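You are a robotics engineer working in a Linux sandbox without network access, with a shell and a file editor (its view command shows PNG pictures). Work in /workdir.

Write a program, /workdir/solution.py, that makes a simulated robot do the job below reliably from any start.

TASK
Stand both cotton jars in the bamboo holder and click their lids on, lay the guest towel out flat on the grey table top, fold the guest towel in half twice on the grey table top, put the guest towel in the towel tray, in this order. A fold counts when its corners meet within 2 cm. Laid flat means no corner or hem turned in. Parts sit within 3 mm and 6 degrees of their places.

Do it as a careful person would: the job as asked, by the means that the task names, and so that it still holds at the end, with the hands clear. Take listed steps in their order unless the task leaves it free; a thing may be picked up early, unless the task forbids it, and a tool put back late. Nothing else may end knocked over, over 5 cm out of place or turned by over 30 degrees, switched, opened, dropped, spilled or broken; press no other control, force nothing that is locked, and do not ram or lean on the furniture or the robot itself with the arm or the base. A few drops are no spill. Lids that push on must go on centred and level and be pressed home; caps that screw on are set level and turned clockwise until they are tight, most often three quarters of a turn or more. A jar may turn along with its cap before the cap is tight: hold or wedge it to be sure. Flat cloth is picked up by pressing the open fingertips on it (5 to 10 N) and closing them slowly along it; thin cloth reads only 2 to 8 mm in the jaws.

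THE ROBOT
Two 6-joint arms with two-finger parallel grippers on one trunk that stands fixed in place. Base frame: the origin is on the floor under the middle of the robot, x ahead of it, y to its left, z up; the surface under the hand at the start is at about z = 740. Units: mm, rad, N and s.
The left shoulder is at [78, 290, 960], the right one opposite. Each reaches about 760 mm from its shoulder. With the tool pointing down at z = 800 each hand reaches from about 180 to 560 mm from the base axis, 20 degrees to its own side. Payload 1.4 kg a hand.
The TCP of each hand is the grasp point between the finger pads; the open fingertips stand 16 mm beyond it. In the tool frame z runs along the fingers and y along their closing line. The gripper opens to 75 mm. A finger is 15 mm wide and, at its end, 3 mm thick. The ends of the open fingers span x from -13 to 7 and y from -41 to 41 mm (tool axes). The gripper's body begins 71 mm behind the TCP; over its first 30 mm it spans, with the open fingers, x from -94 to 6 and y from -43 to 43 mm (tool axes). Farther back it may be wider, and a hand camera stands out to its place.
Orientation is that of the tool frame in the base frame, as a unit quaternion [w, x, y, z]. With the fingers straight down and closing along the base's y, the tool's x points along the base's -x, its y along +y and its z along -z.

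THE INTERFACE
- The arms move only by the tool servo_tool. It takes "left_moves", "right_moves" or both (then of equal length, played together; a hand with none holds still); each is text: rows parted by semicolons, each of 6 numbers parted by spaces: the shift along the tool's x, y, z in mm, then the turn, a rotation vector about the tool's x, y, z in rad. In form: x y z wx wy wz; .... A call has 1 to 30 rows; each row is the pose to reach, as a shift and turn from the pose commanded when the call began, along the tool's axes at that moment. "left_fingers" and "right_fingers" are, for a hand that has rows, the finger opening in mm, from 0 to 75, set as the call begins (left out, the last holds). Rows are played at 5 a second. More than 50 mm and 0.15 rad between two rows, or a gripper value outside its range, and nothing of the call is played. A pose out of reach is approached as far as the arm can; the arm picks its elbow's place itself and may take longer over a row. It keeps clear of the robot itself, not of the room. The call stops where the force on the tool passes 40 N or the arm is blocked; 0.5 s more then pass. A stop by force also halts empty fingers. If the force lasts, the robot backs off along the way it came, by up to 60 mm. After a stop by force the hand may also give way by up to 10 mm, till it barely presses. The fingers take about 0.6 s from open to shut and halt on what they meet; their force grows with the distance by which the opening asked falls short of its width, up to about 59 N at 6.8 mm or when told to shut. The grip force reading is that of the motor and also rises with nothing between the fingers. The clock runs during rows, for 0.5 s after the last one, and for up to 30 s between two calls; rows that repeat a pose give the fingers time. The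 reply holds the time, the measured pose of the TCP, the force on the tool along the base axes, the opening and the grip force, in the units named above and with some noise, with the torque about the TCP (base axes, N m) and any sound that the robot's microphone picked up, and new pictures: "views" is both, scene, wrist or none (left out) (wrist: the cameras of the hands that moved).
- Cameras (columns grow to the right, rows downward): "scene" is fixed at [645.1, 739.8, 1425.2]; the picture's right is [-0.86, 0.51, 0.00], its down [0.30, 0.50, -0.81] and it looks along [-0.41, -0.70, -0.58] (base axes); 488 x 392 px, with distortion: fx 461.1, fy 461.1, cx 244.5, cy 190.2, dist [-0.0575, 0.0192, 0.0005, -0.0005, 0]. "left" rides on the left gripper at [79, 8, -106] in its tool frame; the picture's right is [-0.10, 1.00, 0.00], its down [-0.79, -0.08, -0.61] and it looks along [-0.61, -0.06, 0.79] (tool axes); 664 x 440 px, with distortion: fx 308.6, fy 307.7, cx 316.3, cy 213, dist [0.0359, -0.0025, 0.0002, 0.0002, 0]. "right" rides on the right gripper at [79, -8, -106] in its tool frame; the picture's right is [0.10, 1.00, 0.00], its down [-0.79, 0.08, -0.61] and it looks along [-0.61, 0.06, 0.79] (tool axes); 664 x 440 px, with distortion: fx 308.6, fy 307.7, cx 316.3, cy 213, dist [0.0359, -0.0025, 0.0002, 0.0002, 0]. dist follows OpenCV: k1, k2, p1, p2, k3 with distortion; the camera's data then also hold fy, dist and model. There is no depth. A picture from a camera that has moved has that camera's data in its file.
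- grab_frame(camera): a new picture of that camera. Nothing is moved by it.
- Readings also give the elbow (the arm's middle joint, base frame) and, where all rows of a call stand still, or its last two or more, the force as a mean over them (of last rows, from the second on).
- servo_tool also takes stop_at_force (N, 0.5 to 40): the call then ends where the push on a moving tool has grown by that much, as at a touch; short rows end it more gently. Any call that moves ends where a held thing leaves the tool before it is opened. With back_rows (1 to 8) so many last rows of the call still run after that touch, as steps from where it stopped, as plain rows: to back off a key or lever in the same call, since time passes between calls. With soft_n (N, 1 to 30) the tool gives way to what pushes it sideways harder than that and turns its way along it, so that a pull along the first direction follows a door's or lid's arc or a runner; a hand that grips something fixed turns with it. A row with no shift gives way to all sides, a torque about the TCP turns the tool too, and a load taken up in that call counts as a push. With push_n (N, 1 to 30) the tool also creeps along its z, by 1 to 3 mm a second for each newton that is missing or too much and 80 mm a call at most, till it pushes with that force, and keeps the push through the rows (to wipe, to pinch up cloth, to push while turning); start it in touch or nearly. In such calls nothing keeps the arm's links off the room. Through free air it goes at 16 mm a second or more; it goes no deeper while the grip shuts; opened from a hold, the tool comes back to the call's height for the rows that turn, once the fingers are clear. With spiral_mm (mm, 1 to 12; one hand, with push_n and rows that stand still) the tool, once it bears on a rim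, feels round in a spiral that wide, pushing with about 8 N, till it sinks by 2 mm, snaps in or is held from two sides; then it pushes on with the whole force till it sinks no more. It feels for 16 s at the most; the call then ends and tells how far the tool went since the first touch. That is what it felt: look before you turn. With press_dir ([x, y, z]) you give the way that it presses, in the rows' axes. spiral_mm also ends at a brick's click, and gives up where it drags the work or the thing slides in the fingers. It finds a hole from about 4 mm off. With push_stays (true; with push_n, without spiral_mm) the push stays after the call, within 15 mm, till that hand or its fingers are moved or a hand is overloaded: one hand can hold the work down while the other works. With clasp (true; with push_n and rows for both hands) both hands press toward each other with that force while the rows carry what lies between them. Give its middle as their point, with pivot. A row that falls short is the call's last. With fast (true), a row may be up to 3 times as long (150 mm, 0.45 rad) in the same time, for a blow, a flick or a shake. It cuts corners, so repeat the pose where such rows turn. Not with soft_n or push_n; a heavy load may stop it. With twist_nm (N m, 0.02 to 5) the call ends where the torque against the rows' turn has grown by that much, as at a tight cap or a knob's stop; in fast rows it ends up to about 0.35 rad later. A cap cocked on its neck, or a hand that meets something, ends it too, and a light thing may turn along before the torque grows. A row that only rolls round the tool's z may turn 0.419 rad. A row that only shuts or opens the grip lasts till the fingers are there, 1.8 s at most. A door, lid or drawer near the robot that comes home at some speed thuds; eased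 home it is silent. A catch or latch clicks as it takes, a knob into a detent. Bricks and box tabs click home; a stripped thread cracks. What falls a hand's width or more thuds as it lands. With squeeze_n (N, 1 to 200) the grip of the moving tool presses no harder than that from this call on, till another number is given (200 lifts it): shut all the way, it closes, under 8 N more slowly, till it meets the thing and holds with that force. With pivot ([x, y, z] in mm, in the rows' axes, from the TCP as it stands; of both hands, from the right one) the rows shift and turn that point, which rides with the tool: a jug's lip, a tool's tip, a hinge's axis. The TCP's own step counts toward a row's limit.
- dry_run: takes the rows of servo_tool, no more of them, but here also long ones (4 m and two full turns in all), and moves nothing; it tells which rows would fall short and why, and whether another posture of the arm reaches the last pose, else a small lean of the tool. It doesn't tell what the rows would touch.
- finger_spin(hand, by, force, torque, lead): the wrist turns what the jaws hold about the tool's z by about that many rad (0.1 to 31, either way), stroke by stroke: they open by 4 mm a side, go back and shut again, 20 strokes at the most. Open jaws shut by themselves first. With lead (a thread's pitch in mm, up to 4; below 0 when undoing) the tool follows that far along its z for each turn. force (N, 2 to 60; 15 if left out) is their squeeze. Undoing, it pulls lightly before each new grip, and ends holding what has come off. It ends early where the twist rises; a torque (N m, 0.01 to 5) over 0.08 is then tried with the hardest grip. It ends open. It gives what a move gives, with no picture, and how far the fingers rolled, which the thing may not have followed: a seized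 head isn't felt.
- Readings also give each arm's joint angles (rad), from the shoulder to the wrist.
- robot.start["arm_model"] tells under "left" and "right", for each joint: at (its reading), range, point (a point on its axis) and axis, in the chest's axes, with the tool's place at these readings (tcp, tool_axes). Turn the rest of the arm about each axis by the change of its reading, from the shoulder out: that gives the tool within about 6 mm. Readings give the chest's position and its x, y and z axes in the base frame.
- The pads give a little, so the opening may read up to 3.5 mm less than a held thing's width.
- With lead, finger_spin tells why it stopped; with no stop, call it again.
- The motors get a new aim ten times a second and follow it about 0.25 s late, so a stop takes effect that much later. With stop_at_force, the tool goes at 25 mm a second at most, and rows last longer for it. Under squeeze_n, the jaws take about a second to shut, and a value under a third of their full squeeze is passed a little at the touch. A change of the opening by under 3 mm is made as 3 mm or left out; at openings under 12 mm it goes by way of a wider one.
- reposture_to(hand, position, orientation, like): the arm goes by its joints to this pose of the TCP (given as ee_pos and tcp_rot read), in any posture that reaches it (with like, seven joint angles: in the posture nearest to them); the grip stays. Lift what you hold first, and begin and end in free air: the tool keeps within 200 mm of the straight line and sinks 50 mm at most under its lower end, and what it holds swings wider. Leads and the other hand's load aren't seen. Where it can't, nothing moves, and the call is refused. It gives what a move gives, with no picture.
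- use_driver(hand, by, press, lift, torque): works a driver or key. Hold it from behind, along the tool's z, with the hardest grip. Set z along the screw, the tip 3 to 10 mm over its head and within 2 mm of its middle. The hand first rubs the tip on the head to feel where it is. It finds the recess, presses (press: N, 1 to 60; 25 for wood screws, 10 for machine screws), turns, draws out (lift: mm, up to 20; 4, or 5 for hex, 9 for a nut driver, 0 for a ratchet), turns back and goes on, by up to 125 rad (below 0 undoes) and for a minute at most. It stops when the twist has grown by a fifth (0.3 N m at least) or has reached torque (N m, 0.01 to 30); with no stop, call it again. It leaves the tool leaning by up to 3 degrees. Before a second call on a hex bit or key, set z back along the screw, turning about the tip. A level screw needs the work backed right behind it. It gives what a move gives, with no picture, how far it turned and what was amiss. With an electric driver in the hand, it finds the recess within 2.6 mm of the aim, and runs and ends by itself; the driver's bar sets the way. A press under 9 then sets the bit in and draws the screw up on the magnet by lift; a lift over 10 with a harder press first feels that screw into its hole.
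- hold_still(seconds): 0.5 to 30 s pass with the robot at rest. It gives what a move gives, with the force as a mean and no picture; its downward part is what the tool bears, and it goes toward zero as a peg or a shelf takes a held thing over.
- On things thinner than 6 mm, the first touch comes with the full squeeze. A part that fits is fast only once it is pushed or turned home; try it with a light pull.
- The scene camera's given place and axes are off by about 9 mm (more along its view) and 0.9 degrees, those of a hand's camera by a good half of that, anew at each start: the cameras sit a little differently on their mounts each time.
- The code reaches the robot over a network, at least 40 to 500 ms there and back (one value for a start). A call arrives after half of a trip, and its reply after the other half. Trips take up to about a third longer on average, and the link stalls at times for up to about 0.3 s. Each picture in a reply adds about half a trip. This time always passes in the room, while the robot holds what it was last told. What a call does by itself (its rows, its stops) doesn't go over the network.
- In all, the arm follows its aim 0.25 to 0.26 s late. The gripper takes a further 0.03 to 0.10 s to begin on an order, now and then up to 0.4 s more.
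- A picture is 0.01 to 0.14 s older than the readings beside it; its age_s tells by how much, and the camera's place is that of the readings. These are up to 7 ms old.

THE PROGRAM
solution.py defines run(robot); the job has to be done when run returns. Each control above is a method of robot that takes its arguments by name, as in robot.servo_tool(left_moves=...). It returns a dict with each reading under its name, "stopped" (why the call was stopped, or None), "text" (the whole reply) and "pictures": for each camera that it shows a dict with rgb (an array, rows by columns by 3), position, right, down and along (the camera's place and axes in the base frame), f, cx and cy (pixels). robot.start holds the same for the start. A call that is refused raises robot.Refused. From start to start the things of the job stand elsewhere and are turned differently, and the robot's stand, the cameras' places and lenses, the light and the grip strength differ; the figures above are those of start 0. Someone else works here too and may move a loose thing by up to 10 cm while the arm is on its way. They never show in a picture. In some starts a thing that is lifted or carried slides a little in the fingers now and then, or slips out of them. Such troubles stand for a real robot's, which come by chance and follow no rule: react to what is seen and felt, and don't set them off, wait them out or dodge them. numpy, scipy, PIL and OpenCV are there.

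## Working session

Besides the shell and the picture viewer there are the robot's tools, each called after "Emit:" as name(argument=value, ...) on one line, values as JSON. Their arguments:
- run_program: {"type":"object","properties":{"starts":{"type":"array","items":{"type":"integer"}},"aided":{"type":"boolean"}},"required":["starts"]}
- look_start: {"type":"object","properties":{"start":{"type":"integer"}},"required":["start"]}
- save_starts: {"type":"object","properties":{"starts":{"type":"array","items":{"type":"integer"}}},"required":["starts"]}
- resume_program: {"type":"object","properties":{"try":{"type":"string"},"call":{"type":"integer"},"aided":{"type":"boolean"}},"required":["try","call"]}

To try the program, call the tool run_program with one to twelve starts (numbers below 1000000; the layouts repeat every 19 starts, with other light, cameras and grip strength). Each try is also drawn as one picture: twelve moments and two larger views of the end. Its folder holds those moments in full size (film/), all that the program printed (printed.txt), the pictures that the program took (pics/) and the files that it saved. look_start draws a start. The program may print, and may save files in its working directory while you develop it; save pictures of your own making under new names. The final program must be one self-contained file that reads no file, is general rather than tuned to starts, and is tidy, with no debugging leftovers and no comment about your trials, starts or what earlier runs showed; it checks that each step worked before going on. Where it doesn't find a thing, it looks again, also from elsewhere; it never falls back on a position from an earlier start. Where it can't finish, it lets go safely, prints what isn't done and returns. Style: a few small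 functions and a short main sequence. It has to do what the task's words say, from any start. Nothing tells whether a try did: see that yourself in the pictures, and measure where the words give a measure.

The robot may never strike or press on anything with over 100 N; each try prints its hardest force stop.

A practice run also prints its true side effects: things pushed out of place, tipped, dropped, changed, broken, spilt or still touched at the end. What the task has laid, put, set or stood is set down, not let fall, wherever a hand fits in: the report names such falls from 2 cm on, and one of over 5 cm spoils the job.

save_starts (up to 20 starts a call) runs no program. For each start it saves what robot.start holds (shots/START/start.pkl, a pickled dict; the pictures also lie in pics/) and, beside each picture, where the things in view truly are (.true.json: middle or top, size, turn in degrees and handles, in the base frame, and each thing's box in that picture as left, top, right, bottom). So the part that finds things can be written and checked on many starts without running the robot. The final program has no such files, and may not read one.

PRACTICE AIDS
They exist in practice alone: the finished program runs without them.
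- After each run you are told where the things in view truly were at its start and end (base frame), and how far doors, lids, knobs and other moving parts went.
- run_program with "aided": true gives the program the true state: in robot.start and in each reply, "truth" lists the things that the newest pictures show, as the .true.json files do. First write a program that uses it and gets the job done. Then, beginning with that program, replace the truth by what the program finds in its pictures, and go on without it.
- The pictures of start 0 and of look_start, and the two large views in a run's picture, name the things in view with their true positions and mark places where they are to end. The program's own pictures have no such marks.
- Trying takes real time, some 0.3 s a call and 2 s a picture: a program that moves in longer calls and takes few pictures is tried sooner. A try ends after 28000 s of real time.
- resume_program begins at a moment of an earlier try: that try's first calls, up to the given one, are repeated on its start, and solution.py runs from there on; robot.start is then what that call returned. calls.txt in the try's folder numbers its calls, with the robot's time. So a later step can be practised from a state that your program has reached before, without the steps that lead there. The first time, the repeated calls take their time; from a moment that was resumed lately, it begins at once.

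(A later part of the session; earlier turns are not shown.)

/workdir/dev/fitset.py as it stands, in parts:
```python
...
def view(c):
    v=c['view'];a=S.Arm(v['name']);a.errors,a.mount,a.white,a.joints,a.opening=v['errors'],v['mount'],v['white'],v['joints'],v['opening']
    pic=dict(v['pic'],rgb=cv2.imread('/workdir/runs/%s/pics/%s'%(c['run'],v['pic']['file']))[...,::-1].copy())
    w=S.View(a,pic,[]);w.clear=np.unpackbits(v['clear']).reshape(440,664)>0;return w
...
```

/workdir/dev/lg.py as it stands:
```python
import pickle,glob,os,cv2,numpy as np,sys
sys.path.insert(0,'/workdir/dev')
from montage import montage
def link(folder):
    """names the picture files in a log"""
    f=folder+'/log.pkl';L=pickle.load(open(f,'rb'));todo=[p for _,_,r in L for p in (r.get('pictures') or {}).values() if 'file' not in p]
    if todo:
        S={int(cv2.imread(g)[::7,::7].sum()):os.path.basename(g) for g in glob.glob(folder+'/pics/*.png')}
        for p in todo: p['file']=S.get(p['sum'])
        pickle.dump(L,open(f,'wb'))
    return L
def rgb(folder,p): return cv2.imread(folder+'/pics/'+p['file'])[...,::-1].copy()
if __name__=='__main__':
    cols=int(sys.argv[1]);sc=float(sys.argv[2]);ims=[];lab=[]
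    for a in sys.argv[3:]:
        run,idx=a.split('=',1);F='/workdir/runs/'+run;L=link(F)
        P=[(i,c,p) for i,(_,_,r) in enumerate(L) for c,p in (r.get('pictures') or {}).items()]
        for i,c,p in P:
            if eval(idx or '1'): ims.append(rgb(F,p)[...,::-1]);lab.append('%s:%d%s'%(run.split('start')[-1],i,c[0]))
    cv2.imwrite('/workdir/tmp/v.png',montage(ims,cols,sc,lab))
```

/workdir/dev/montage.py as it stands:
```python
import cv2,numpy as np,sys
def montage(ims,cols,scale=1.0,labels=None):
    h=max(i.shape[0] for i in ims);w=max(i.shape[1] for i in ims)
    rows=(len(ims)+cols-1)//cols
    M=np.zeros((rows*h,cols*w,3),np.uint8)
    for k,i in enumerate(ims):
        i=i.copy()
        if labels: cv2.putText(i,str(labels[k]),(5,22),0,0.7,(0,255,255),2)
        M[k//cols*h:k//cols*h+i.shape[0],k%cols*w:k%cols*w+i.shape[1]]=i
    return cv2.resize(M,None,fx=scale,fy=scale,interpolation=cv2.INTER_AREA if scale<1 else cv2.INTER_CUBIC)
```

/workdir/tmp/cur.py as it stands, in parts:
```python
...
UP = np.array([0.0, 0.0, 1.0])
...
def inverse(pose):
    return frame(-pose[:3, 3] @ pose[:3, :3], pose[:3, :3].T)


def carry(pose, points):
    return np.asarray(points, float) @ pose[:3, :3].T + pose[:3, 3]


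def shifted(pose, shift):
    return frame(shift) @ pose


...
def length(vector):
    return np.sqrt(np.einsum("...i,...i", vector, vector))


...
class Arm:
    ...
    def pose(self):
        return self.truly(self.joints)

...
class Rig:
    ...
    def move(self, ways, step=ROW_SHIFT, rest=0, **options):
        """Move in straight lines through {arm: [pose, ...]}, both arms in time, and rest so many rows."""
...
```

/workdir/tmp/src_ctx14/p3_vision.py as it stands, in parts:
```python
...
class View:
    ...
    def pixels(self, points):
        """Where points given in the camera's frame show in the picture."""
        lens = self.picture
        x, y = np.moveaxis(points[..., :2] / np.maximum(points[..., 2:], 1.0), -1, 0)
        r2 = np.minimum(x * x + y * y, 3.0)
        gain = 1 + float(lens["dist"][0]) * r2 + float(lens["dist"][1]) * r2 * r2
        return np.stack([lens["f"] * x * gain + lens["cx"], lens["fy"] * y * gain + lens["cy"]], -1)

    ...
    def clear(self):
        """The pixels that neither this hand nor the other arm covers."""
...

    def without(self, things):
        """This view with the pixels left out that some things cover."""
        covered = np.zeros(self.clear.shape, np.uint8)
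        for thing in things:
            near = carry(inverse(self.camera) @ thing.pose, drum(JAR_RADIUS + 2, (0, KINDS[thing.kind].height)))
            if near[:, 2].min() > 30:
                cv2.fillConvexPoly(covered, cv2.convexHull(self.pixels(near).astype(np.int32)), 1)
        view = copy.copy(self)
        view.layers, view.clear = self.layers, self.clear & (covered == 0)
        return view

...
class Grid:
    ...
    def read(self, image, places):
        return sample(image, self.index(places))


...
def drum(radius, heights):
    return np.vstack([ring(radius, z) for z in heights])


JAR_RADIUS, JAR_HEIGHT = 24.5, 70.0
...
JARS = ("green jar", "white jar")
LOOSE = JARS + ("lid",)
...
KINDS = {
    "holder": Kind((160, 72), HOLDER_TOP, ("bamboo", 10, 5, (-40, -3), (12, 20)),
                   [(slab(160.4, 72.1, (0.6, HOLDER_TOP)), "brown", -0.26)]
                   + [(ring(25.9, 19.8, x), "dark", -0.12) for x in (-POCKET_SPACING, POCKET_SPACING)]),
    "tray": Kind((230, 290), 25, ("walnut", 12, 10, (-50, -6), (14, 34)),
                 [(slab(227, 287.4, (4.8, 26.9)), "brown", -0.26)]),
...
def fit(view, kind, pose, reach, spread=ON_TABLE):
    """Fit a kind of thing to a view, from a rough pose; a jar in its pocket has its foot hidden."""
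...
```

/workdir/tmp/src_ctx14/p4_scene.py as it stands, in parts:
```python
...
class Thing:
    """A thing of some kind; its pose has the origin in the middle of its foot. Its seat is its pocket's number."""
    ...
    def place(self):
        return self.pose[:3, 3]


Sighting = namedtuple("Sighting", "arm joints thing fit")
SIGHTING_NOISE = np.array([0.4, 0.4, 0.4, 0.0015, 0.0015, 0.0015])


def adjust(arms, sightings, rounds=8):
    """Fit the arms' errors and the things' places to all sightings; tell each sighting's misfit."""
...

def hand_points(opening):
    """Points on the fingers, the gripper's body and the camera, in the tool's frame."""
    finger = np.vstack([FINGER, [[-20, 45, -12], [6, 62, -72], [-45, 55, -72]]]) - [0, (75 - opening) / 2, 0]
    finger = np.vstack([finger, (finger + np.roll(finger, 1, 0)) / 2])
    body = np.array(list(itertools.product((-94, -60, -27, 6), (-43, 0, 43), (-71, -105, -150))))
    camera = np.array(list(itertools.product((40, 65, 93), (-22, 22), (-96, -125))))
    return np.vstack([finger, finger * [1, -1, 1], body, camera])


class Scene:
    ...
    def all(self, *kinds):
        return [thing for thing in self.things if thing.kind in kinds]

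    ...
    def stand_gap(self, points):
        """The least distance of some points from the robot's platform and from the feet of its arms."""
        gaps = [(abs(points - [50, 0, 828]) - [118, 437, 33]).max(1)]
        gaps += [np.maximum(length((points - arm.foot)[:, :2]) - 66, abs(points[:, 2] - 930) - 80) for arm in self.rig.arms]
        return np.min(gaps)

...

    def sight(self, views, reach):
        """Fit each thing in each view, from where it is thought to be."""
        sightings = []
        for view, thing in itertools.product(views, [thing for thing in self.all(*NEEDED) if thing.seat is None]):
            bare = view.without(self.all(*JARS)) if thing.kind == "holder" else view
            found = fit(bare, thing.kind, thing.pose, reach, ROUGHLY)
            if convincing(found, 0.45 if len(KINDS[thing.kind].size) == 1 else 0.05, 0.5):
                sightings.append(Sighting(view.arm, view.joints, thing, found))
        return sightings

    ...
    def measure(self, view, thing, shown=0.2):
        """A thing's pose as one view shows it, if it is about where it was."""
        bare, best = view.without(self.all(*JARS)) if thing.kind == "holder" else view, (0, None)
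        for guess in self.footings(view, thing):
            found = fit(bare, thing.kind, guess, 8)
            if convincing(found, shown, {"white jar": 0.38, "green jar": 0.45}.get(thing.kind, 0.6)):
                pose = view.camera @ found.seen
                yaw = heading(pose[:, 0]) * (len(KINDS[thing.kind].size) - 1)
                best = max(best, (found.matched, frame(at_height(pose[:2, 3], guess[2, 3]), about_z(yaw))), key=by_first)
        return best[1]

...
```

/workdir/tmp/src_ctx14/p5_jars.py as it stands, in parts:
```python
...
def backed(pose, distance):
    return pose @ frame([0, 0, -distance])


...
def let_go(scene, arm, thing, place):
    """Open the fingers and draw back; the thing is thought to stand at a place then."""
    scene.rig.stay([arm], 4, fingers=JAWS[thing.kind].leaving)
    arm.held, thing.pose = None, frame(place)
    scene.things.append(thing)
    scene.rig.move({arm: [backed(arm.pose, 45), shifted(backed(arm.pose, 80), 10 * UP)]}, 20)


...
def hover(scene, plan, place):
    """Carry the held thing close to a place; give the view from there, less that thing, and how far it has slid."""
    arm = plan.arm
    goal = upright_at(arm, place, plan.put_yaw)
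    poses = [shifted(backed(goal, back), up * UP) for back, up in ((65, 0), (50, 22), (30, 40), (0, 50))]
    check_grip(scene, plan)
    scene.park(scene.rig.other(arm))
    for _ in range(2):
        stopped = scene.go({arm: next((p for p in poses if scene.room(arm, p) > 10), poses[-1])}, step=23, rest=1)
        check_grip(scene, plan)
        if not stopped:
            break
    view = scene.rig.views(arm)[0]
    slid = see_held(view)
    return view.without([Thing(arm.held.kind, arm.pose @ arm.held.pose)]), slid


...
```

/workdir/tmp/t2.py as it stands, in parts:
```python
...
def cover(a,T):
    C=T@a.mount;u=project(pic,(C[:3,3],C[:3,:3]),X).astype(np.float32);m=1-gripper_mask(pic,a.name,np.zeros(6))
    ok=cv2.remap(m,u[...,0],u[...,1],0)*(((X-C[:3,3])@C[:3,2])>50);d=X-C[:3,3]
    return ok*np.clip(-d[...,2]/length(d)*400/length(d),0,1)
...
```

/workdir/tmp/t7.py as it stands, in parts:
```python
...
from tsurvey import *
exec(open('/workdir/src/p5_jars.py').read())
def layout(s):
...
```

View /workdir/tmp/v.png

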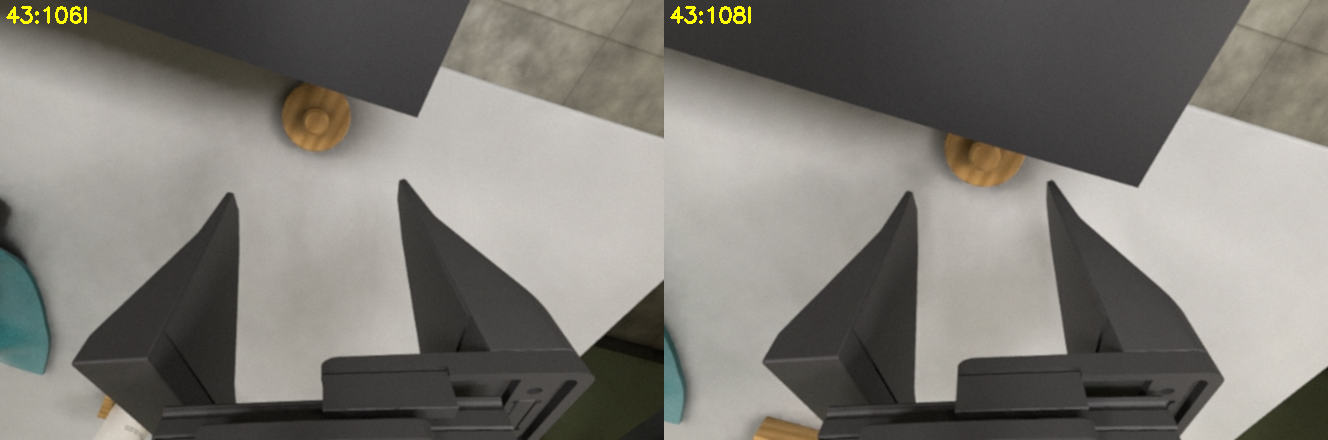

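```bash
cd /workdir; python3 dev/lg.py 3 0.9 "074_start53=i in (55,58,62,100,103,110)"; python3 - <<'EOF'
import sys;sys.path.insert(0,'dev');import lg,numpy as np
L=lg.link('/workdir/runs/074_start53')
for i in list(range(52,66))+list(range(98,113)):
    n,k,r=L[i]
    T=[t for t in r.get('truth') or [] if ('jar' in t['name'] or 'holder' in t['name'] or 'lid' in t['name']) and t.get('centre',t.get('top'))[0]>550]
    print(i,r['left_ee_pos'],r['left_opening'],str(r['stopped'])[:30],*[(t['name'][-7:],t.get('centre',t.get('top')),{a:b for a,b in t.items() if a in('tilt','lean','yaw')}) for t in T])
print(T[0])
EOF
```

```text
52 [350.4, 57.1, 778.0] 74.7 None (' holder', [644.0, 21.0, 750.0], {'yaw': -71.0, 'tilt': 0}) ('bud jar', [657.0, -19.0, 783.0], {'yaw': -109.0, 'tilt': 0})
53 [351.9, 56.7, 778.8] 47.4 None (' holder', [644.0, 21.0, 750.0], {'yaw': -71.0, 'tilt': 0}) ('bud jar', [657.0, -19.0, 783.0], {'yaw': -109.0, 'tilt': 0})
54 [586.3, 84.4, 834.4] 47.4 None (' holder', [644.0, 21.0, 750.0], {'yaw': -71.0, 'tilt': 0}) ('bud jar', [657.0, -19.0, 783.0], {'yaw': -109.0, 'tilt': 0}) ('pad jar', [581.0, 81.0, 830.0], {'yaw': -77.0, 'tilt': 1})
55 [586.2, 84.1, 834.5] 47.4 None (' holder', [644.0, 21.0, 750.0], {'yaw': -71.0, 'tilt': 0}) ('bud jar', [657.0, -19.0, 783.0], {'yaw': -109.0, 'tilt': 0}) ('pad jar', [581.0, 81.0, 830.0], {'yaw': -77.0, 'tilt': 1})
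56 [628.2, 67.5, 805.8] 47.4 None (' holder', [644.0, 21.0, 750.0], {'yaw': -71.0, 'tilt': 0}) ('bud jar', [657.0, -19.0, 783.0], {'yaw': -109.0, 'tilt': 0}) ('pad jar', [622.0, 64.0, 801.0], {'yaw': -77.0, 'tilt': 1})
57 [636.0, 64.5, 796.5] 47.4 None (' holder', [647.0, 20.0, 750.0], {'yaw': -72.0, 'tilt': 0}) ('bud jar', [660.0, -21.0, 783.0], {'yaw': -110.0, 'tilt': 0}) ('pad jar', [631.0, 61.0, 794.0], {'yaw': -76.0, 'tilt': 2})
58 [636.2, 64.4, 796.6] 47.4 None (' holder', [647.0, 19.0, 750.0], {'yaw': -72.0, 'tilt': 0}) ('bud jar', [660.0, -21.0, 783.0], {'yaw': -110.0, 'tilt': 0}) ('pad jar', [631.0, 61.0, 794.0], {'yaw': -76.0, 'tilt': 2})
59 [645.7, 60.8, 786.3] 47.4 stopped in row 4 (left hand):  (' holder', [654.0, 18.0, 750.0], {'yaw': -71.0, 'tilt': 0}) ('bud jar', [667.0, -22.0, 783.0], {'yaw': -109.0, 'tilt': 0}) ('pad jar', [640.0, 58.0, 783.0], {'yaw': -77.0, 'tilt': 0})
60 [635.4, 65.0, 788.5] 47.4 None (' holder', [644.0, 23.0, 750.0], {'yaw': -69.0, 'tilt': 0}) ('bud jar', [659.0, -16.0, 783.0], {'yaw': -107.0, 'tilt': 0}) ('pad jar', [630.0, 62.0, 785.0], {'yaw': -77.0, 'tilt': 5})
61 [622.8, 61.5, 789.2] 47.4 None (' holder', [634.0, 23.0, 750.0], {'yaw': -65.0, 'tilt': 0}) ('bud jar', [652.0, -16.0, 783.0], {'yaw': -104.0, 'tilt': 0}) ('pad jar', [618.0, 61.0, 785.0], {'yaw': -77.0, 'tilt': 5})
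62 [618.1, 61.8, 785.9] 66.3 None (' holder', [634.0, 23.0, 750.0], {'yaw': -65.0, 'tilt': 0}) ('bud jar', [652.0, -16.0, 783.0], {'yaw': -103.0, 'tilt': 0}) ('pad jar', [616.0, 63.0, 783.0], {'yaw': -77.0, 'tilt': 0})
63 [565.2, 83.6, 849.7] 66.3 None (' holder', [634.0, 23.0, 750.0], {'yaw': -65.0, 'tilt': 0}) ('bud jar', [652.0, -16.0, 783.0], {'yaw': -103.0, 'tilt': 0}) ('pad jar', [616.0, 63.0, 783.0], {'yaw': -77.0, 'tilt': 0})
64 [565.1, 83.5, 849.7] 66.3 None (' holder', [634.0, 23.0, 750.0], {'yaw': -65.0, 'tilt': 0}) ('bud jar', [652.0, -16.0, 783.0], {'yaw': -103.0, 'tilt': 0}) ('pad jar', [616.0, 63.0, 783.0], {'yaw': -77.0, 'tilt': 0})
65 [298.5, 116.7, 867.8] 75.0 None (' holder', [634.0, 23.0, 750.0], {'yaw': -65.0, 'tilt': 0}) ('bud jar', [652.0, -16.0, 783.0], {'yaw': -103.0, 'tilt': 0}) ('pad jar', [616.0, 63.0, 783.0], {'yaw': -77.0, 'tilt': 0})
98 [346.6, 366.3, 764.0] 16.5 None (' holder', [634.0, 23.0, 750.0], {'yaw': -65.0, 'tilt': 0}) ('bud jar', [652.0, -16.0, 783.0], {'yaw': -103.0, 'tilt': 0}) ('pad jar', [616.0, 63.0, 783.0], {'yaw': -77.0, 'tilt': 0}) ('boo lid', [652.0, -16.0, 826.0], {'yaw': 77.0, 'tilt': 0})
99 [567.7, 82.9, 881.6] 16.5 None (' holder', [634.0, 23.0, 750.0], {'yaw': -65.0, 'tilt': 0}) ('bud jar', [652.0, -16.0, 783.0], {'yaw': -103.0, 'tilt': 0}) ('pad jar', [616.0, 63.0, 783.0], {'yaw': -77.0, 'tilt': 0}) ('boo lid', [571.0, 78.0, 872.0], {'yaw': -34.0, 'tilt': 0}) ('boo lid', [652.0, -16.0, 826.0], {'yaw': 77.0, 'tilt': 0})
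100 [567.6, 82.8, 881.7] 16.5 None (' holder', [634.0, 23.0, 750.0], {'yaw': -65.0, 'tilt': 0}) ('bud jar', [652.0, -16.0, 783.0], {'yaw': -103.0, 'tilt': 0}) ('pad jar', [616.0, 63.0, 783.0], {'yaw': -77.0, 'tilt': 0}) ('boo lid', [571.0, 78.0, 872.0], {'yaw': -34.0, 'tilt': 0}) ('boo lid', [652.0, -16.0, 826.0], {'yaw': 77.0, 'tilt': 0})
101 [610.6, 66.9, 848.6] 16.5 None (' holder', [634.0, 23.0, 750.0], {'yaw': -65.0, 'tilt': 0}) ('bud jar', [652.0, -16.0, 783.0], {'yaw': -103.0, 'tilt': 0}) ('pad jar', [616.0, 63.0, 783.0], {'yaw': -77.0, 'tilt': 0}) ('boo lid', [613.0, 60.0, 839.0], {'yaw': -35.0, 'tilt': 1}) ('boo lid', [652.0, -16.0, 826.0], {'yaw': 77.0, 'tilt': 0})
102 [613.5, 64.3, 840.4] 16.5 None (' holder', [634.0, 23.0, 750.0], {'yaw': -65.0, 'tilt': 0}) ('bud jar', [652.0, -16.0, 783.0], {'yaw': -103.0, 'tilt': 0}) ('pad jar', [617.0, 62.0, 784.0], {'yaw': -77.0, 'tilt': 2}) ('boo lid', [616.0, 57.0, 832.0], {'yaw': -35.0, 'tilt': 1}) ('boo lid', [652.0, -16.0, 826.0], {'yaw': 77.0, 'tilt': 0})
103 [613.8, 64.4, 840.3] 16.5 None (' holder', [634.0, 23.0, 750.0], {'yaw': -66.0, 'tilt': 0}) ('bud jar', [652.0, -16.0, 783.0], {'yaw': -103.0, 'tilt': 0}) ('pad jar', [617.0, 62.0, 784.0], {'yaw': -77.0, 'tilt': 2}) ('boo lid', [616.0, 57.0, 832.0], {'yaw': -35.0, 'tilt': 1}) ('boo lid', [652.0, -16.0, 826.0], {'yaw': 77.0, 'tilt': 0})
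104 [609.5, 63.7, 831.8] 16.5 None (' holder', [635.0, 23.0, 750.0], {'yaw': -66.0, 'tilt': 0}) ('bud jar', [652.0, -16.0, 783.0], {'yaw': -103.0, 'tilt': 0}) ('pad jar', [616.0, 60.0, 784.0], {'yaw': -75.0, 'tilt': 4}) ('boo lid', [614.0, 55.0, 831.0], {'yaw': -34.0, 'tilt': 4}) ('boo lid', [652.0, -16.0, 826.0], {'yaw': 77.0, 'tilt': 0})
105 [616.8, 62.6, 833.2] 16.5 None (' holder', [635.0, 23.0, 750.0], {'yaw': -66.0, 'tilt': 0}) ('bud jar', [652.0, -16.0, 783.0], {'yaw': -103.0, 'tilt': 0}) ('pad jar', [619.0, 59.0, 785.0], {'yaw': -75.0, 'tilt': 6}) ('boo lid', [621.0, 53.0, 831.0], {'yaw': -35.0, 'tilt': 8}) ('boo lid', [652.0, -16.0, 826.0], {'yaw': 77.0, 'tilt': 0})
106 [616.7, 62.8, 832.7] 16.5 None (' holder', [635.0, 23.0, 750.0], {'yaw': -66.0, 'tilt': 0}) ('bud jar', [653.0, -16.0, 783.0], {'yaw': -103.0, 'tilt': 0}) ('pad jar', [619.0, 59.0, 785.0], {'yaw': -76.0, 'tilt': 5}) ('boo lid', [621.0, 54.0, 831.0], {'yaw': -35.0, 'tilt': 7}) ('boo lid', [653.0, -16.0, 826.0], {'yaw': 77.0, 'tilt': 0})
107 [614.5, 66.1, 828.6] 16.5 None (' holder', [636.0, 22.0, 750.0], {'yaw': -66.0, 'tilt': 0}) ('bud jar', [653.0, -16.0, 783.0], {'yaw': -103.0, 'tilt': 0}) ('pad jar', [619.0, 60.0, 783.0], {'yaw': -74.0, 'tilt': 2}) ('boo lid', [620.0, 60.0, 826.0], {'yaw': -35.0, 'tilt': 2}) ('boo lid', [653.0, -16.0, 826.0], {'yaw': 77.0, 'tilt': 0})
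108 [615.2, 64.6, 828.8] 33.6 None (' holder', [636.0, 22.0, 750.0], {'yaw': -66.0, 'tilt': 0}) ('bud jar', [653.0, -16.0, 783.0], {'yaw': -103.0, 'tilt': 0}) ('pad jar', [618.0, 61.0, 783.0], {'yaw': -74.0, 'tilt': 0}) ('boo lid', [618.0, 61.0, 826.0], {'yaw': -35.0, 'tilt': 0}) ('boo lid', [653.0, -16.0, 826.0], {'yaw': 77.0, 'tilt': 0})
109 [539.0, 98.2, 865.9] 33.6 None (' holder', [636.0, 22.0, 750.0], {'yaw': -66.0, 'tilt': 0}) ('bud jar', [653.0, -16.0, 783.0], {'yaw': -103.0, 'tilt': 0}) ('pad jar', [614.0, 65.0, 787.0], {'yaw': -71.0, 'tilt': 13}) ('boo lid', [606.0, 71.0, 829.0], {'yaw': -31.0, 'tilt': 13}) ('boo lid', [653.0, -16.0, 826.0], {'yaw': 77.0, 'tilt': 0})
110 [538.9, 98.0, 865.8] 33.6 None (' holder', [636.0, 22.0, 750.0], {'yaw': -66.0, 'tilt': 0}) ('bud jar', [653.0, -16.0, 783.0], {'yaw': -103.0, 'tilt': 0}) ('pad jar', [614.0, 65.0, 787.0], {'yaw': -71.0, 'tilt': 13}) ('boo lid', [606.0, 71.0, 829.0], {'yaw': -31.0, 'tilt': 13}) ('boo lid', [653.0, -16.0, 826.0], {'yaw': 77.0, 'tilt': 0})
111 [510.3, 76.5, 928.7] 33.6 None (' holder', [636.0, 22.0, 750.0], {'yaw': -66.0, 'tilt': 0}) ('bud jar', [653.0, -16.0, 783.0], {'yaw': -103.0, 'tilt': 0}) ('pad jar', [614.0, 65.0, 787.0], {'yaw': -71.0, 'tilt': 13}) ('boo lid', [606.0, 71.0, 829.0], {'yaw': -31.0, 'tilt': 13}) ('boo lid', [653.0, -16.0, 826.0], {'yaw': 77.0, 'tilt': 0})
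112 [510.2, 76.5, 928.6] 33.6 None (' holder', [636.0, 22.0, 750.0], {'yaw': -66.0, 'tilt': 0}) ('bud jar', [653.0, -16.0, 783.0], {'yaw': -103.0, 'tilt': 0}) ('pad jar', [614.0, 65.0, 787.0], {'yaw': -71.0, 'tilt': 13}) ('boo lid', [606.0, 71.0, 829.0], {'yaw': -31.0, 'tilt': 13}) ('boo lid', [653.0, -16.0, 826.0], {'yaw': 77.0, 'tilt': 0})
{'name': 'bamboo holder', 'centre': [636.0, 22.0, 750.0], 'size': [160.0, 73.0, 20.0], 'yaw': -66.0, 'tilt': 0, 'foot_top_z': [740.0, 760.0]}
```

View /workdir/tmp/v.png

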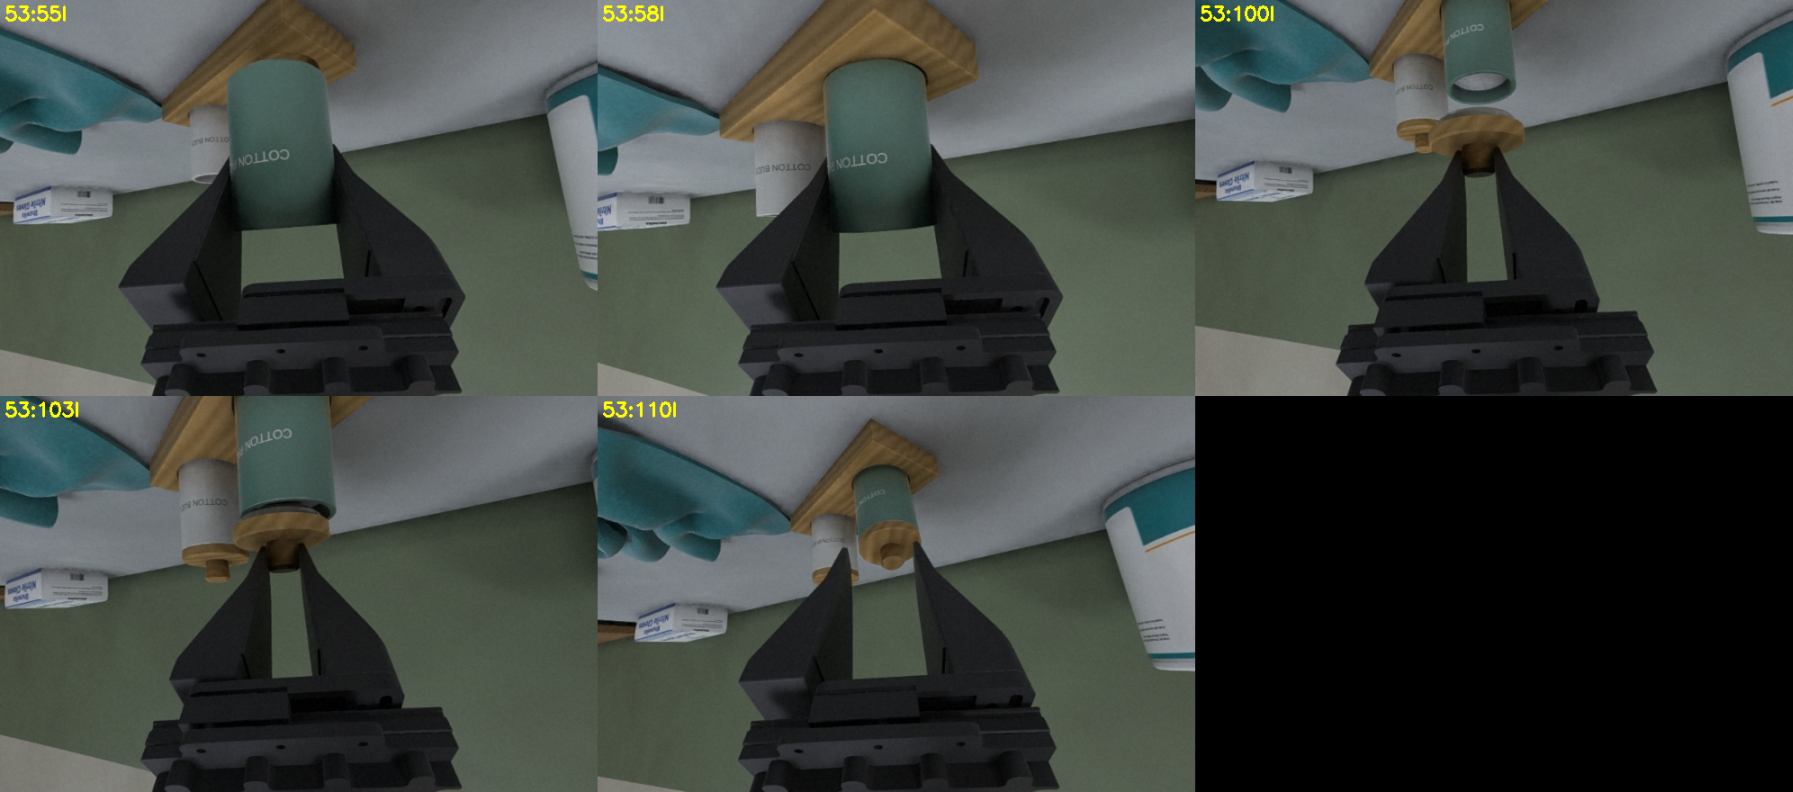

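```bash
cd /workdir; python3 - <<'EOF'
p='src/p5_jars.py'; s=open(p).read()
def sub(a,b):
    global s
    assert s.count(a)==1,a
    s=s.replace(a,b)
sub('''    """Open the fingers and draw back; the thing is thought to stand at a place then."""''','''    """Open the fingers, rise clear and draw back; the thing is thought to stand at a place then."""''')
sub('''    scene.rig.move({arm: [backed(arm.pose, 45), shifted(backed(arm.pose, 80), 10 * UP)]}, 20)''','''    scene.rig.move({arm: [shifted(backed(arm.pose, back), up * UP) for back, up in ((0, 5), (0, 10), (5, 12), (80, 12))]}, 20)''')
sub('''view.without([Thing(arm.held.kind, arm.pose @ arm.held.pose)])''','''view.without([Thing(arm.held.kind, arm.pose @ arm.held.pose).body])''')
open(p,'w').write(s)
p='src/p3_vision.py'; s=open(p).read()
sub('''    def without(self, things):
        """This view with the pixels left out that some things cover."""
        covered = np.zeros(self.clear.shape, np.uint8)
        for thing in things:
            near = carry(inverse(self.camera) @ thing.pose, drum(JAR_RADIUS + 2, (0, KINDS[thing.kind].height)))
            if near[:, 2].min() > 30:
                cv2.fillConvexPoly(covered, cv2.convexHull(self.pixels(near).astype(np.int32)), 1)
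''','''    def without(self, bodies):
        """This view with the pixels left out that some bodies cover, each given by points on it."""
        covered = np.zeros(self.clear.shape, np.uint8)
        for points in bodies:
            near = carry(inverse(self.camera), points)
            near = near[near[:, 2] > np.maximum(20, 0.6 * length(near[:, :2]))]
            if len(near):
                cv2.fillConvexPoly(covered, cv2.convexHull(self.pixels(near).astype(np.int32)), 1)
''')
open(p,'w').write(s)
p='src/p4_scene.py'; s=open(p).read()
sub('''        return self.pose[:3, 3]


Sighting''','''        return self.pose[:3, 3]

    @property
    def body(self):
        return carry(self.pose, drum(JAR_RADIUS + 2, (0, KINDS[self.kind].height)))


Sighting''')
sub('''            bare = view.without(self.all(*JARS)) if thing.kind == "holder" else view
            found = fit(bare, thing.kind''','''            found = fit(self.bare(view, thing), thing.kind''')
sub('''        bare, best = view.without(self.all(*JARS)) if thing.kind == "holder" else view, (0, None)
''','''        bare, best = self.bare(view, thing), (0, None)
''')
sub('''    def sight(self, views, reach):''','''    def bare(self, view, thing):
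        """A view without what may hide a thing: the jars in the holder, or the robot's platform."""
        if thing.kind == "holder":
            return view.without([jar.body for jar in self.all(*JARS)])
        return view.without([PLATFORM_POINTS]) if thing.kind in LOOSE else view

    def sight(self, views, reach):''')
sub('''

def hand_points(opening):''','''PLATFORM, PLATFORM_HALF = np.array([50, 0, 828]), np.array([118, 437, 33])
PLATFORM_POINTS = PLATFORM + PLATFORM_HALF * list(itertools.product(np.linspace(-1, 1, 17), np.linspace(-1, 1, 60), (-1, 1)))


def hand_points(opening):''')
sub('(abs(points - [50, 0, 828]) - [118, 437, 33]).max(1)','(abs(points - PLATFORM) - PLATFORM_HALF).max(1)')
open(p,'w').write(s)
EOF
grep -n "without(" src/*.py; python3 - <<'EOF'
import sys;sys.path.insert(0,'dev');import lg,numpy as np
for s in (49,58,40,42,44,47,54,55,57):
    L=lg.link('/workdir/runs/074_start%d'%s)
    for i,(n,k,r) in enumerate(L):
        if r.get('stopped') and not k.get('stop_at_force') and 'left the tool' not in r['stopped'] and 'push_n' not in k: print(s,i,[h[0] for h in('left','right') if h+'_moves' in k],r['left_ee_pos'],r['right_ee_pos'],r['stopped'][:150])
EOF
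```

```text
src/p3_vision.py:68:    def without(self, bodies):
src/p4_scene.py:194:            return view.without([jar.body for jar in self.all(*JARS)])
src/p4_scene.py:195:        return view.without([PLATFORM_POINTS]) if thing.kind in LOOSE else view
src/p5_jars.py:180:    return view.without([Thing(arm.held.kind, arm.pose @ arm.held.pose).body]), slid
49 184 ['l', 'r'] [591.0, 177.2, 801.8] [573.3, -207.5, 829.6] stopped in row 6 (left hand): the force on the tool passed its limit at 40 N (the readings are from after the stop); the commanded pose is now the mea
49 241 ['l'] [404.8, -104.4, 794.9] [289.9, -369.0, 982.0] stopped in row 8 (left hand): the force on the tool passed its limit at 40 N (the readings are from after the stop); the commanded pose is now the mea
49 242 ['l', 'r'] [407.0, -107.9, 799.5] [290.4, -368.9, 981.9] stopped in row 2 (left hand): the force on the tool passed its limit at 40 N (the readings are from after the stop); the commanded pose is now the mea
49 287 ['l', 'r'] [396.2, -112.7, 874.9] [415.2, -234.3, 858.5] stopped in row 2 (left hand): the force on the tool passed its limit at 40 N (the readings are from after the stop); the commanded pose is now the mea
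49 288 ['l', 'r'] [398.7, -121.9, 875.9] [419.4, -241.1, 855.4] stopped in row 1 (left hand): the force on the tool passed its limit at 40 N (the readings are from after the stop) (hand on the other arm); the comma
49 289 ['l', 'r'] [394.5, -119.0, 862.4] [420.2, -243.2, 854.4] stopped in row 1 (left hand): the force on the tool passed its limit at 40 N (the readings are from after the stop); the commanded pose is now the mea
49 376 ['l', 'r'] [603.2, 175.4, 811.9] [570.5, -218.3, 836.4] stopped in row 6 (left hand): the force on the tool passed its limit at 40 N (the readings are from after the stop); the commanded pose is now the mea
49 377 ['l', 'r'] [597.3, 177.4, 801.4] [568.8, -218.0, 834.9] stopped in row 2 (left hand): the force on the tool passed its limit at 40 N (the readings are from after the stop); the commanded pose is now the mea
49 437 ['l', 'r'] [422.4, -108.2, 828.8] [289.1, -371.1, 981.2] stopped in row 1 (left hand): the force on the tool passed its limit at 40 N (the readings are from after the stop); the commanded pose is now the mea
58 176 ['l', 'r'] [509.1, -137.7, 840.9] [538.2, -479.7, 843.3] stopped in row 1 (left hand): the force on the tool passed its limit at 40 N (the readings are from after the stop); the commanded pose is now the mea
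58 216 ['l', 'r'] [415.8, -137.4, 820.6] [455.8, -508.9, 843.3] stopped in row 1 (left hand): the force on the tool passed its limit at 40 N (the readings are from after the stop); the commanded pose is now the mea
58 220 ['l', 'r'] [429.6, -156.5, 853.4] [456.0, -507.5, 832.0] stopped in row 6 (left hand): the force on the tool passed its limit at 40 N (the readings are from after the stop); the commanded pose is now the mea
40 285 ['l', 'r'] [346.1, 16.7, 1015.3] [337.2, -213.2, 984.6] stopped in row 12 (right hand): the arm was blocked; the commanded pose is now the measured one
57 125 ['l', 'r'] [338.7, 6.6, 1005.0] [336.9, -217.7, 988.6] stopped in row 13 (right hand): the arm was blocked; the commanded pose is now the measured one
57 228 ['l', 'r'] [342.2, 7.9, 1003.0] [334.4, -217.7, 988.2] stopped in row 13 (right hand): the arm was blocked; the commanded pose is now the measured one
```

```bash
cd /workdir; ls; wc -l src/*; cat dev/e30.py; cat dev/build.sh; cat dev/logwrap.py
```

```text
dev
pics
runs
shots
solution.py
src
start0
tmp
   248 src/p1_geometry.py
    87 src/p2_motion.py
   302 src/p3_vision.py
   338 src/p4_scene.py
   343 src/p5_jars.py
   893 src/p6_towel.py
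  2211 total

def run(robot):
    global SCENE, BUDGET, AGAIN
    BUDGET, AGAIN = 2200, 1400
    rig = Rig(robot)
    SCENE = scene = Scene(rig)
    scene.survey()
    fill_holder(scene, JARS)
    fill_holder(scene, ("lid",))
    DBG("TOWEL")
    do_towel(scene)
    scene.park(*rig.arms)
#!/bin/bash
# usage: build.sh main.py [resume folder] [calls]
cd /workdir; cat src/p[1-6]_*.py $1 dev/logwrap.py > solution.py
if [ -n "$2" ]; then python3 -c "import sys;sys.path.insert(0,'dev');import lg;lg.link('/workdir/runs/$2')"; echo "RESUME = ('/workdir/runs/$2', $3)" >> solution.py; fi
python3 -c "import solution"


# ---------------------------------------------------------------- DEV ONLY
import pickle, time, traceback, os, glob
np.set_printoptions(precision=1, suppress=True, linewidth=200)
def _load(folder):
    L = pickle.load(open(folder + '/log.pkl', 'rb'))
    return L
def _pics(folder, r):
    r = dict(r)
    if r.get('pictures'):
        r['pictures'] = {k: dict(v, rgb=cv2.imread('%s/pics/%s' % (folder, v['file']))[..., ::-1].copy()) for k, v in r['pictures'].items()}
    return r
class Logged:
    def __init__(s, robot, folder=None, upto=0):
        s.robot = robot; s.log = []; s.n = 0; s.folder = folder; s.old = _load(folder)[:upto + 1] if folder else []
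        s.Refused = robot.Refused if robot else ValueError; s.t0 = time.time()
        s.start = _pics(folder, s.old[0][2]) if folder else robot.start
        s.keep('start', {}, s.start)
    def keep(s, name, k, r):
        r = dict(r); s.last = r
        if r.get('pictures'):
            if len(s.log) < len(s.old): r['pictures'] = s.old[len(s.log)][2]['pictures']
            else:
                r['pictures'] = {c: dict({a: b for a, b in p.items() if a != 'rgb'}, sum=int(p['rgb'][::7, ::7].sum())) for c, p in r['pictures'].items()}
        s.log.append((name, k, r))
    def __getattr__(s, name):
        def call(**k):
            if len(s.log) < len(s.old): r = _pics(s.folder, s.old[len(s.log)][2])
            elif s.robot is None: raise KeyboardInterrupt
            else: r = getattr(s.robot, name)(**k)
            s.keep(name, k, r); return r
        return call
    def save(s): pickle.dump(s.log, open('log.pkl', 'wb'))
_run = run
def run(robot):
    global LOG
    LOG = Logged(robot, *RESUME)
    try: _run(LOG)
    except Exception as e: open('err.txt', 'w').write(traceback.format_exc()); print(repr(e)[:100], [f.name for f in traceback.extract_tb(e.__traceback__)][2:8])
    finally: LOG.save(); 'SCENE' in globals() and save_state(); print('calls', len(LOG.log), 'clock', LOG.last.get('clock'), 'real %.0f' % (time.time() - LOG.t0))
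RESUME = ()
def DBG(*a):
    with open('dbg.txt', 'a') as f: print('[%d]' % (len(LOG.log) - 1), *['%.1f' % x if isinstance(x, float) else x for x in a], file=f)
def NEWS():
    r = LOG.last
    return {k: r[k] for k in r if k not in LOG.start and k not in ('truth',) and 'mean force' not in k and 'joints allow' not in k and 'so far' not in k} or ''
def true_towel():
    """the towel's own corners, in the program's frame"""
    seen = dict(SEEN)
    for _, _, r in LOG.log:
        for t in r.get('truth') or []: seen[t['name']] = t
    if 'guest towel' not in seen or 'towel tray' not in seen or 'bamboo holder' not in seen: return None
    A = np.array([seen[n]['centre'][:2] for n in ('bamboo holder', 'towel tray')]); B = np.array([SCENE.one(k).place[:2] for k in ('holder', 'tray')])
    R = about_z(heading(B[1] - B[0]) - heading(A[1] - A[0]))
    return (np.array(seen['guest towel']['own_corners']) - np.r_[A.mean(0), 0]) @ R.T + np.r_[B.mean(0), 0], seen['guest towel']['lies_open']
def TRUE(*arms):
    t = true_towel()
    if t is None: return ''
    return ' '.join([str(t[0].round().astype(int).tolist()).replace(' ', ''), str(t[1])] + ['%s%s' % (a.name[0], str(fingertips(a.pose).round().astype(int).tolist()).replace(' ', '')) for a in arms])
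def SHOW(views, cloth):
    g = cloth.grid; tot = 0; w = 1e-6
    for v in views:
        im = []
        for c in range(3):
            x, s = v.from_above(v.picture['rgb'][..., c] / v.arm.white[c], g, TABLE + 2); im.append(x)
        tot = tot + np.dstack(im) * s[..., None] ** 8; w = w + s[..., None] ** 8
    im = np.ascontiguousarray(np.clip(tot / w * 210, 0, 255).astype(np.uint8)[..., ::-1])
    for p, h in zip(cloth.outline, cloth.hidden): im[tuple(g.index(p).round().astype(int).clip(0, len(im) - 1)[::-1])] = (255, 0, 255) if h else (0, 0, 0)
    im = np.ascontiguousarray(im.swapaxes(0, 1)[::-1, ::-1])
    px = lambda p: (len(im) - 1 - g.index(p)[::-1]).round().astype(int).tolist()
    for c in cloth.corners:
        cv2.line(im, px(c.place), px(c.place + 45 * c.inward), (0, 255, 255), 1); cv2.putText(im, '%.1f' % c.flaw, px(c.place - 25 * c.inward), 0, 0.4, (0, 0, 0))
    t = true_towel()
    if t:
        for k, p in enumerate(t[0]): cv2.circle(im, px(p), 2, (0, 0, 255), -1); cv2.putText(im, str(k), px(p + 6), 0, 0.4, (0, 0, 255))
    cv2.imwrite('top_%03d.png' % (len(LOG.log) - 1), im)
    DBG('seen', len(views), 'views', TRUE())
def variant(table):
    for k in range(1000):
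        try: os.mkdir('/workdir/tmp/queue/%d' % k)
        except FileExistsError: continue
        print('variant', k, table[k % len(table)]); DBG('variant', table[k % len(table)]); return table[k % len(table)]
def restore(run):
    """scene as at the end of a logged run, from its saved state"""
    global SCENE
    st = pickle.load(open('/workdir/runs/%s/state.pkl' % run, 'rb'))
    rig = Rig(LOG); SCENE = Scene(rig)
    for a, d in zip(rig.arms, st['arms']): a.errors, a.mount, a.white = d
    for k, p, s in st['things']: t = Thing(k, p); t.seat = s; SCENE.things.append(t)
    global SEEN; SEEN = st['truth']
    return rig, SCENE
SEEN = {}
def save_state(path='state.pkl'):
    seen = dict(SEEN)
    for _, _, r in LOG.log:
        for t in r.get('truth') or []: seen[t['name']] = t
    pickle.dump(dict(arms=[(a.errors, a.mount, a.white) for a in SCENE.rig.arms], things=[(t.kind, t.pose, t.seat) for t in SCENE.things], truth=seen), open(path, 'wb'))
def SNAP(tag, *arms):
    r = LOG.grab_frame(camera='scene')
    p = r['pictures']['scene']
    cv2.imwrite('snap_%03d_%s.png' % (len(LOG.log) - 1, tag), p['rgb'][..., ::-1])
    DBG(tag, TRUE(*arms))
def REL(away=None):
    t = true_towel()
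    if t is None: return ''
    T = t[0]; o = T[np.argmin(T[:, 2])]
    d = lambda a, b: int(round(length((T[a] - T[b])[:2])))
    return 'REL %s short %d %d long %d %d diag %d %d open %.2f' % (str([[int(round(v)) for v in (p - [o[0], o[1], 740])] for p in T]).replace(' ', ''), d(0, 1), d(2, 3), d(1, 2), d(0, 3), d(0, 2), d(1, 3), t[1])
def HANG():
    t = true_towel()
    if t is None: return ''
    T = t[0]; top = np.argsort(-T[:, 2])[:2]
    return 'lengths %s' % [int(length(T[k] - T[k ^ 1])) for k in sorted(top, key=lambda k: -T[k, 1])]
class TimeUp(Exception): pass
BUDGET, AGAIN = 1e9, 0
def LIMIT():
    if time.time() - LOG.t0 > BUDGET: raise TimeUp
def ENOUGH():
    DBG('SUCCESS'); return time.time() - LOG.t0 > AGAIN
def snap(tag, arm):
    if not SNAPS: return
    r = LOG.grab_frame(camera=arm.name)
    cv2.imwrite('snap_%03d_%s.png' % (len(LOG.log), tag), r['pictures'][arm.name]['rgb'][..., ::-1])
SNAPS = True
def view_from(scene, place, direction, distance=250):
    best = None
    for arm in scene.rig.arms:
        for swerve in np.radians(np.arange(-105, 106, 15)):
            pose = scene.viewpoint(arm, place, distance, swerve)
            if pose is not None:
                off = unit((pose @ arm.mount)[:3, 3] - place)
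                score = off @ unit(at_height(direction, 1.6))
                if best is None or score > best[0]: best = score, arm, pose, off
    if best is None: return None
    _, arm, pose, off = best
    scene.park(scene.rig.other(arm))
    v = scene.look({arm: pose}, room=60, fingers=75)[0]
    DBG('CLOSE', arm.name, 'place', place, 'dir', 100 * direction, 'off', 100 * off, 'cam', twist_of(v.camera).round(5).tolist(), TRUE())
    return v
def CLOSE(corner):
    DBG('CORNER', corner.place.round(1).tolist(), corner.axes.round(3).tolist())
    view_from(SCENE, at_height(corner.place + [70, 50] @ corner.axes, TABLE + 12), np.array([1e-3, 0]), 250)
    view_from(SCENE, at_height(corner.place + [0, 30] @ corner.axes, TABLE + 12), -2 * unit([1, 0.5] @ corner.axes), 220)
```

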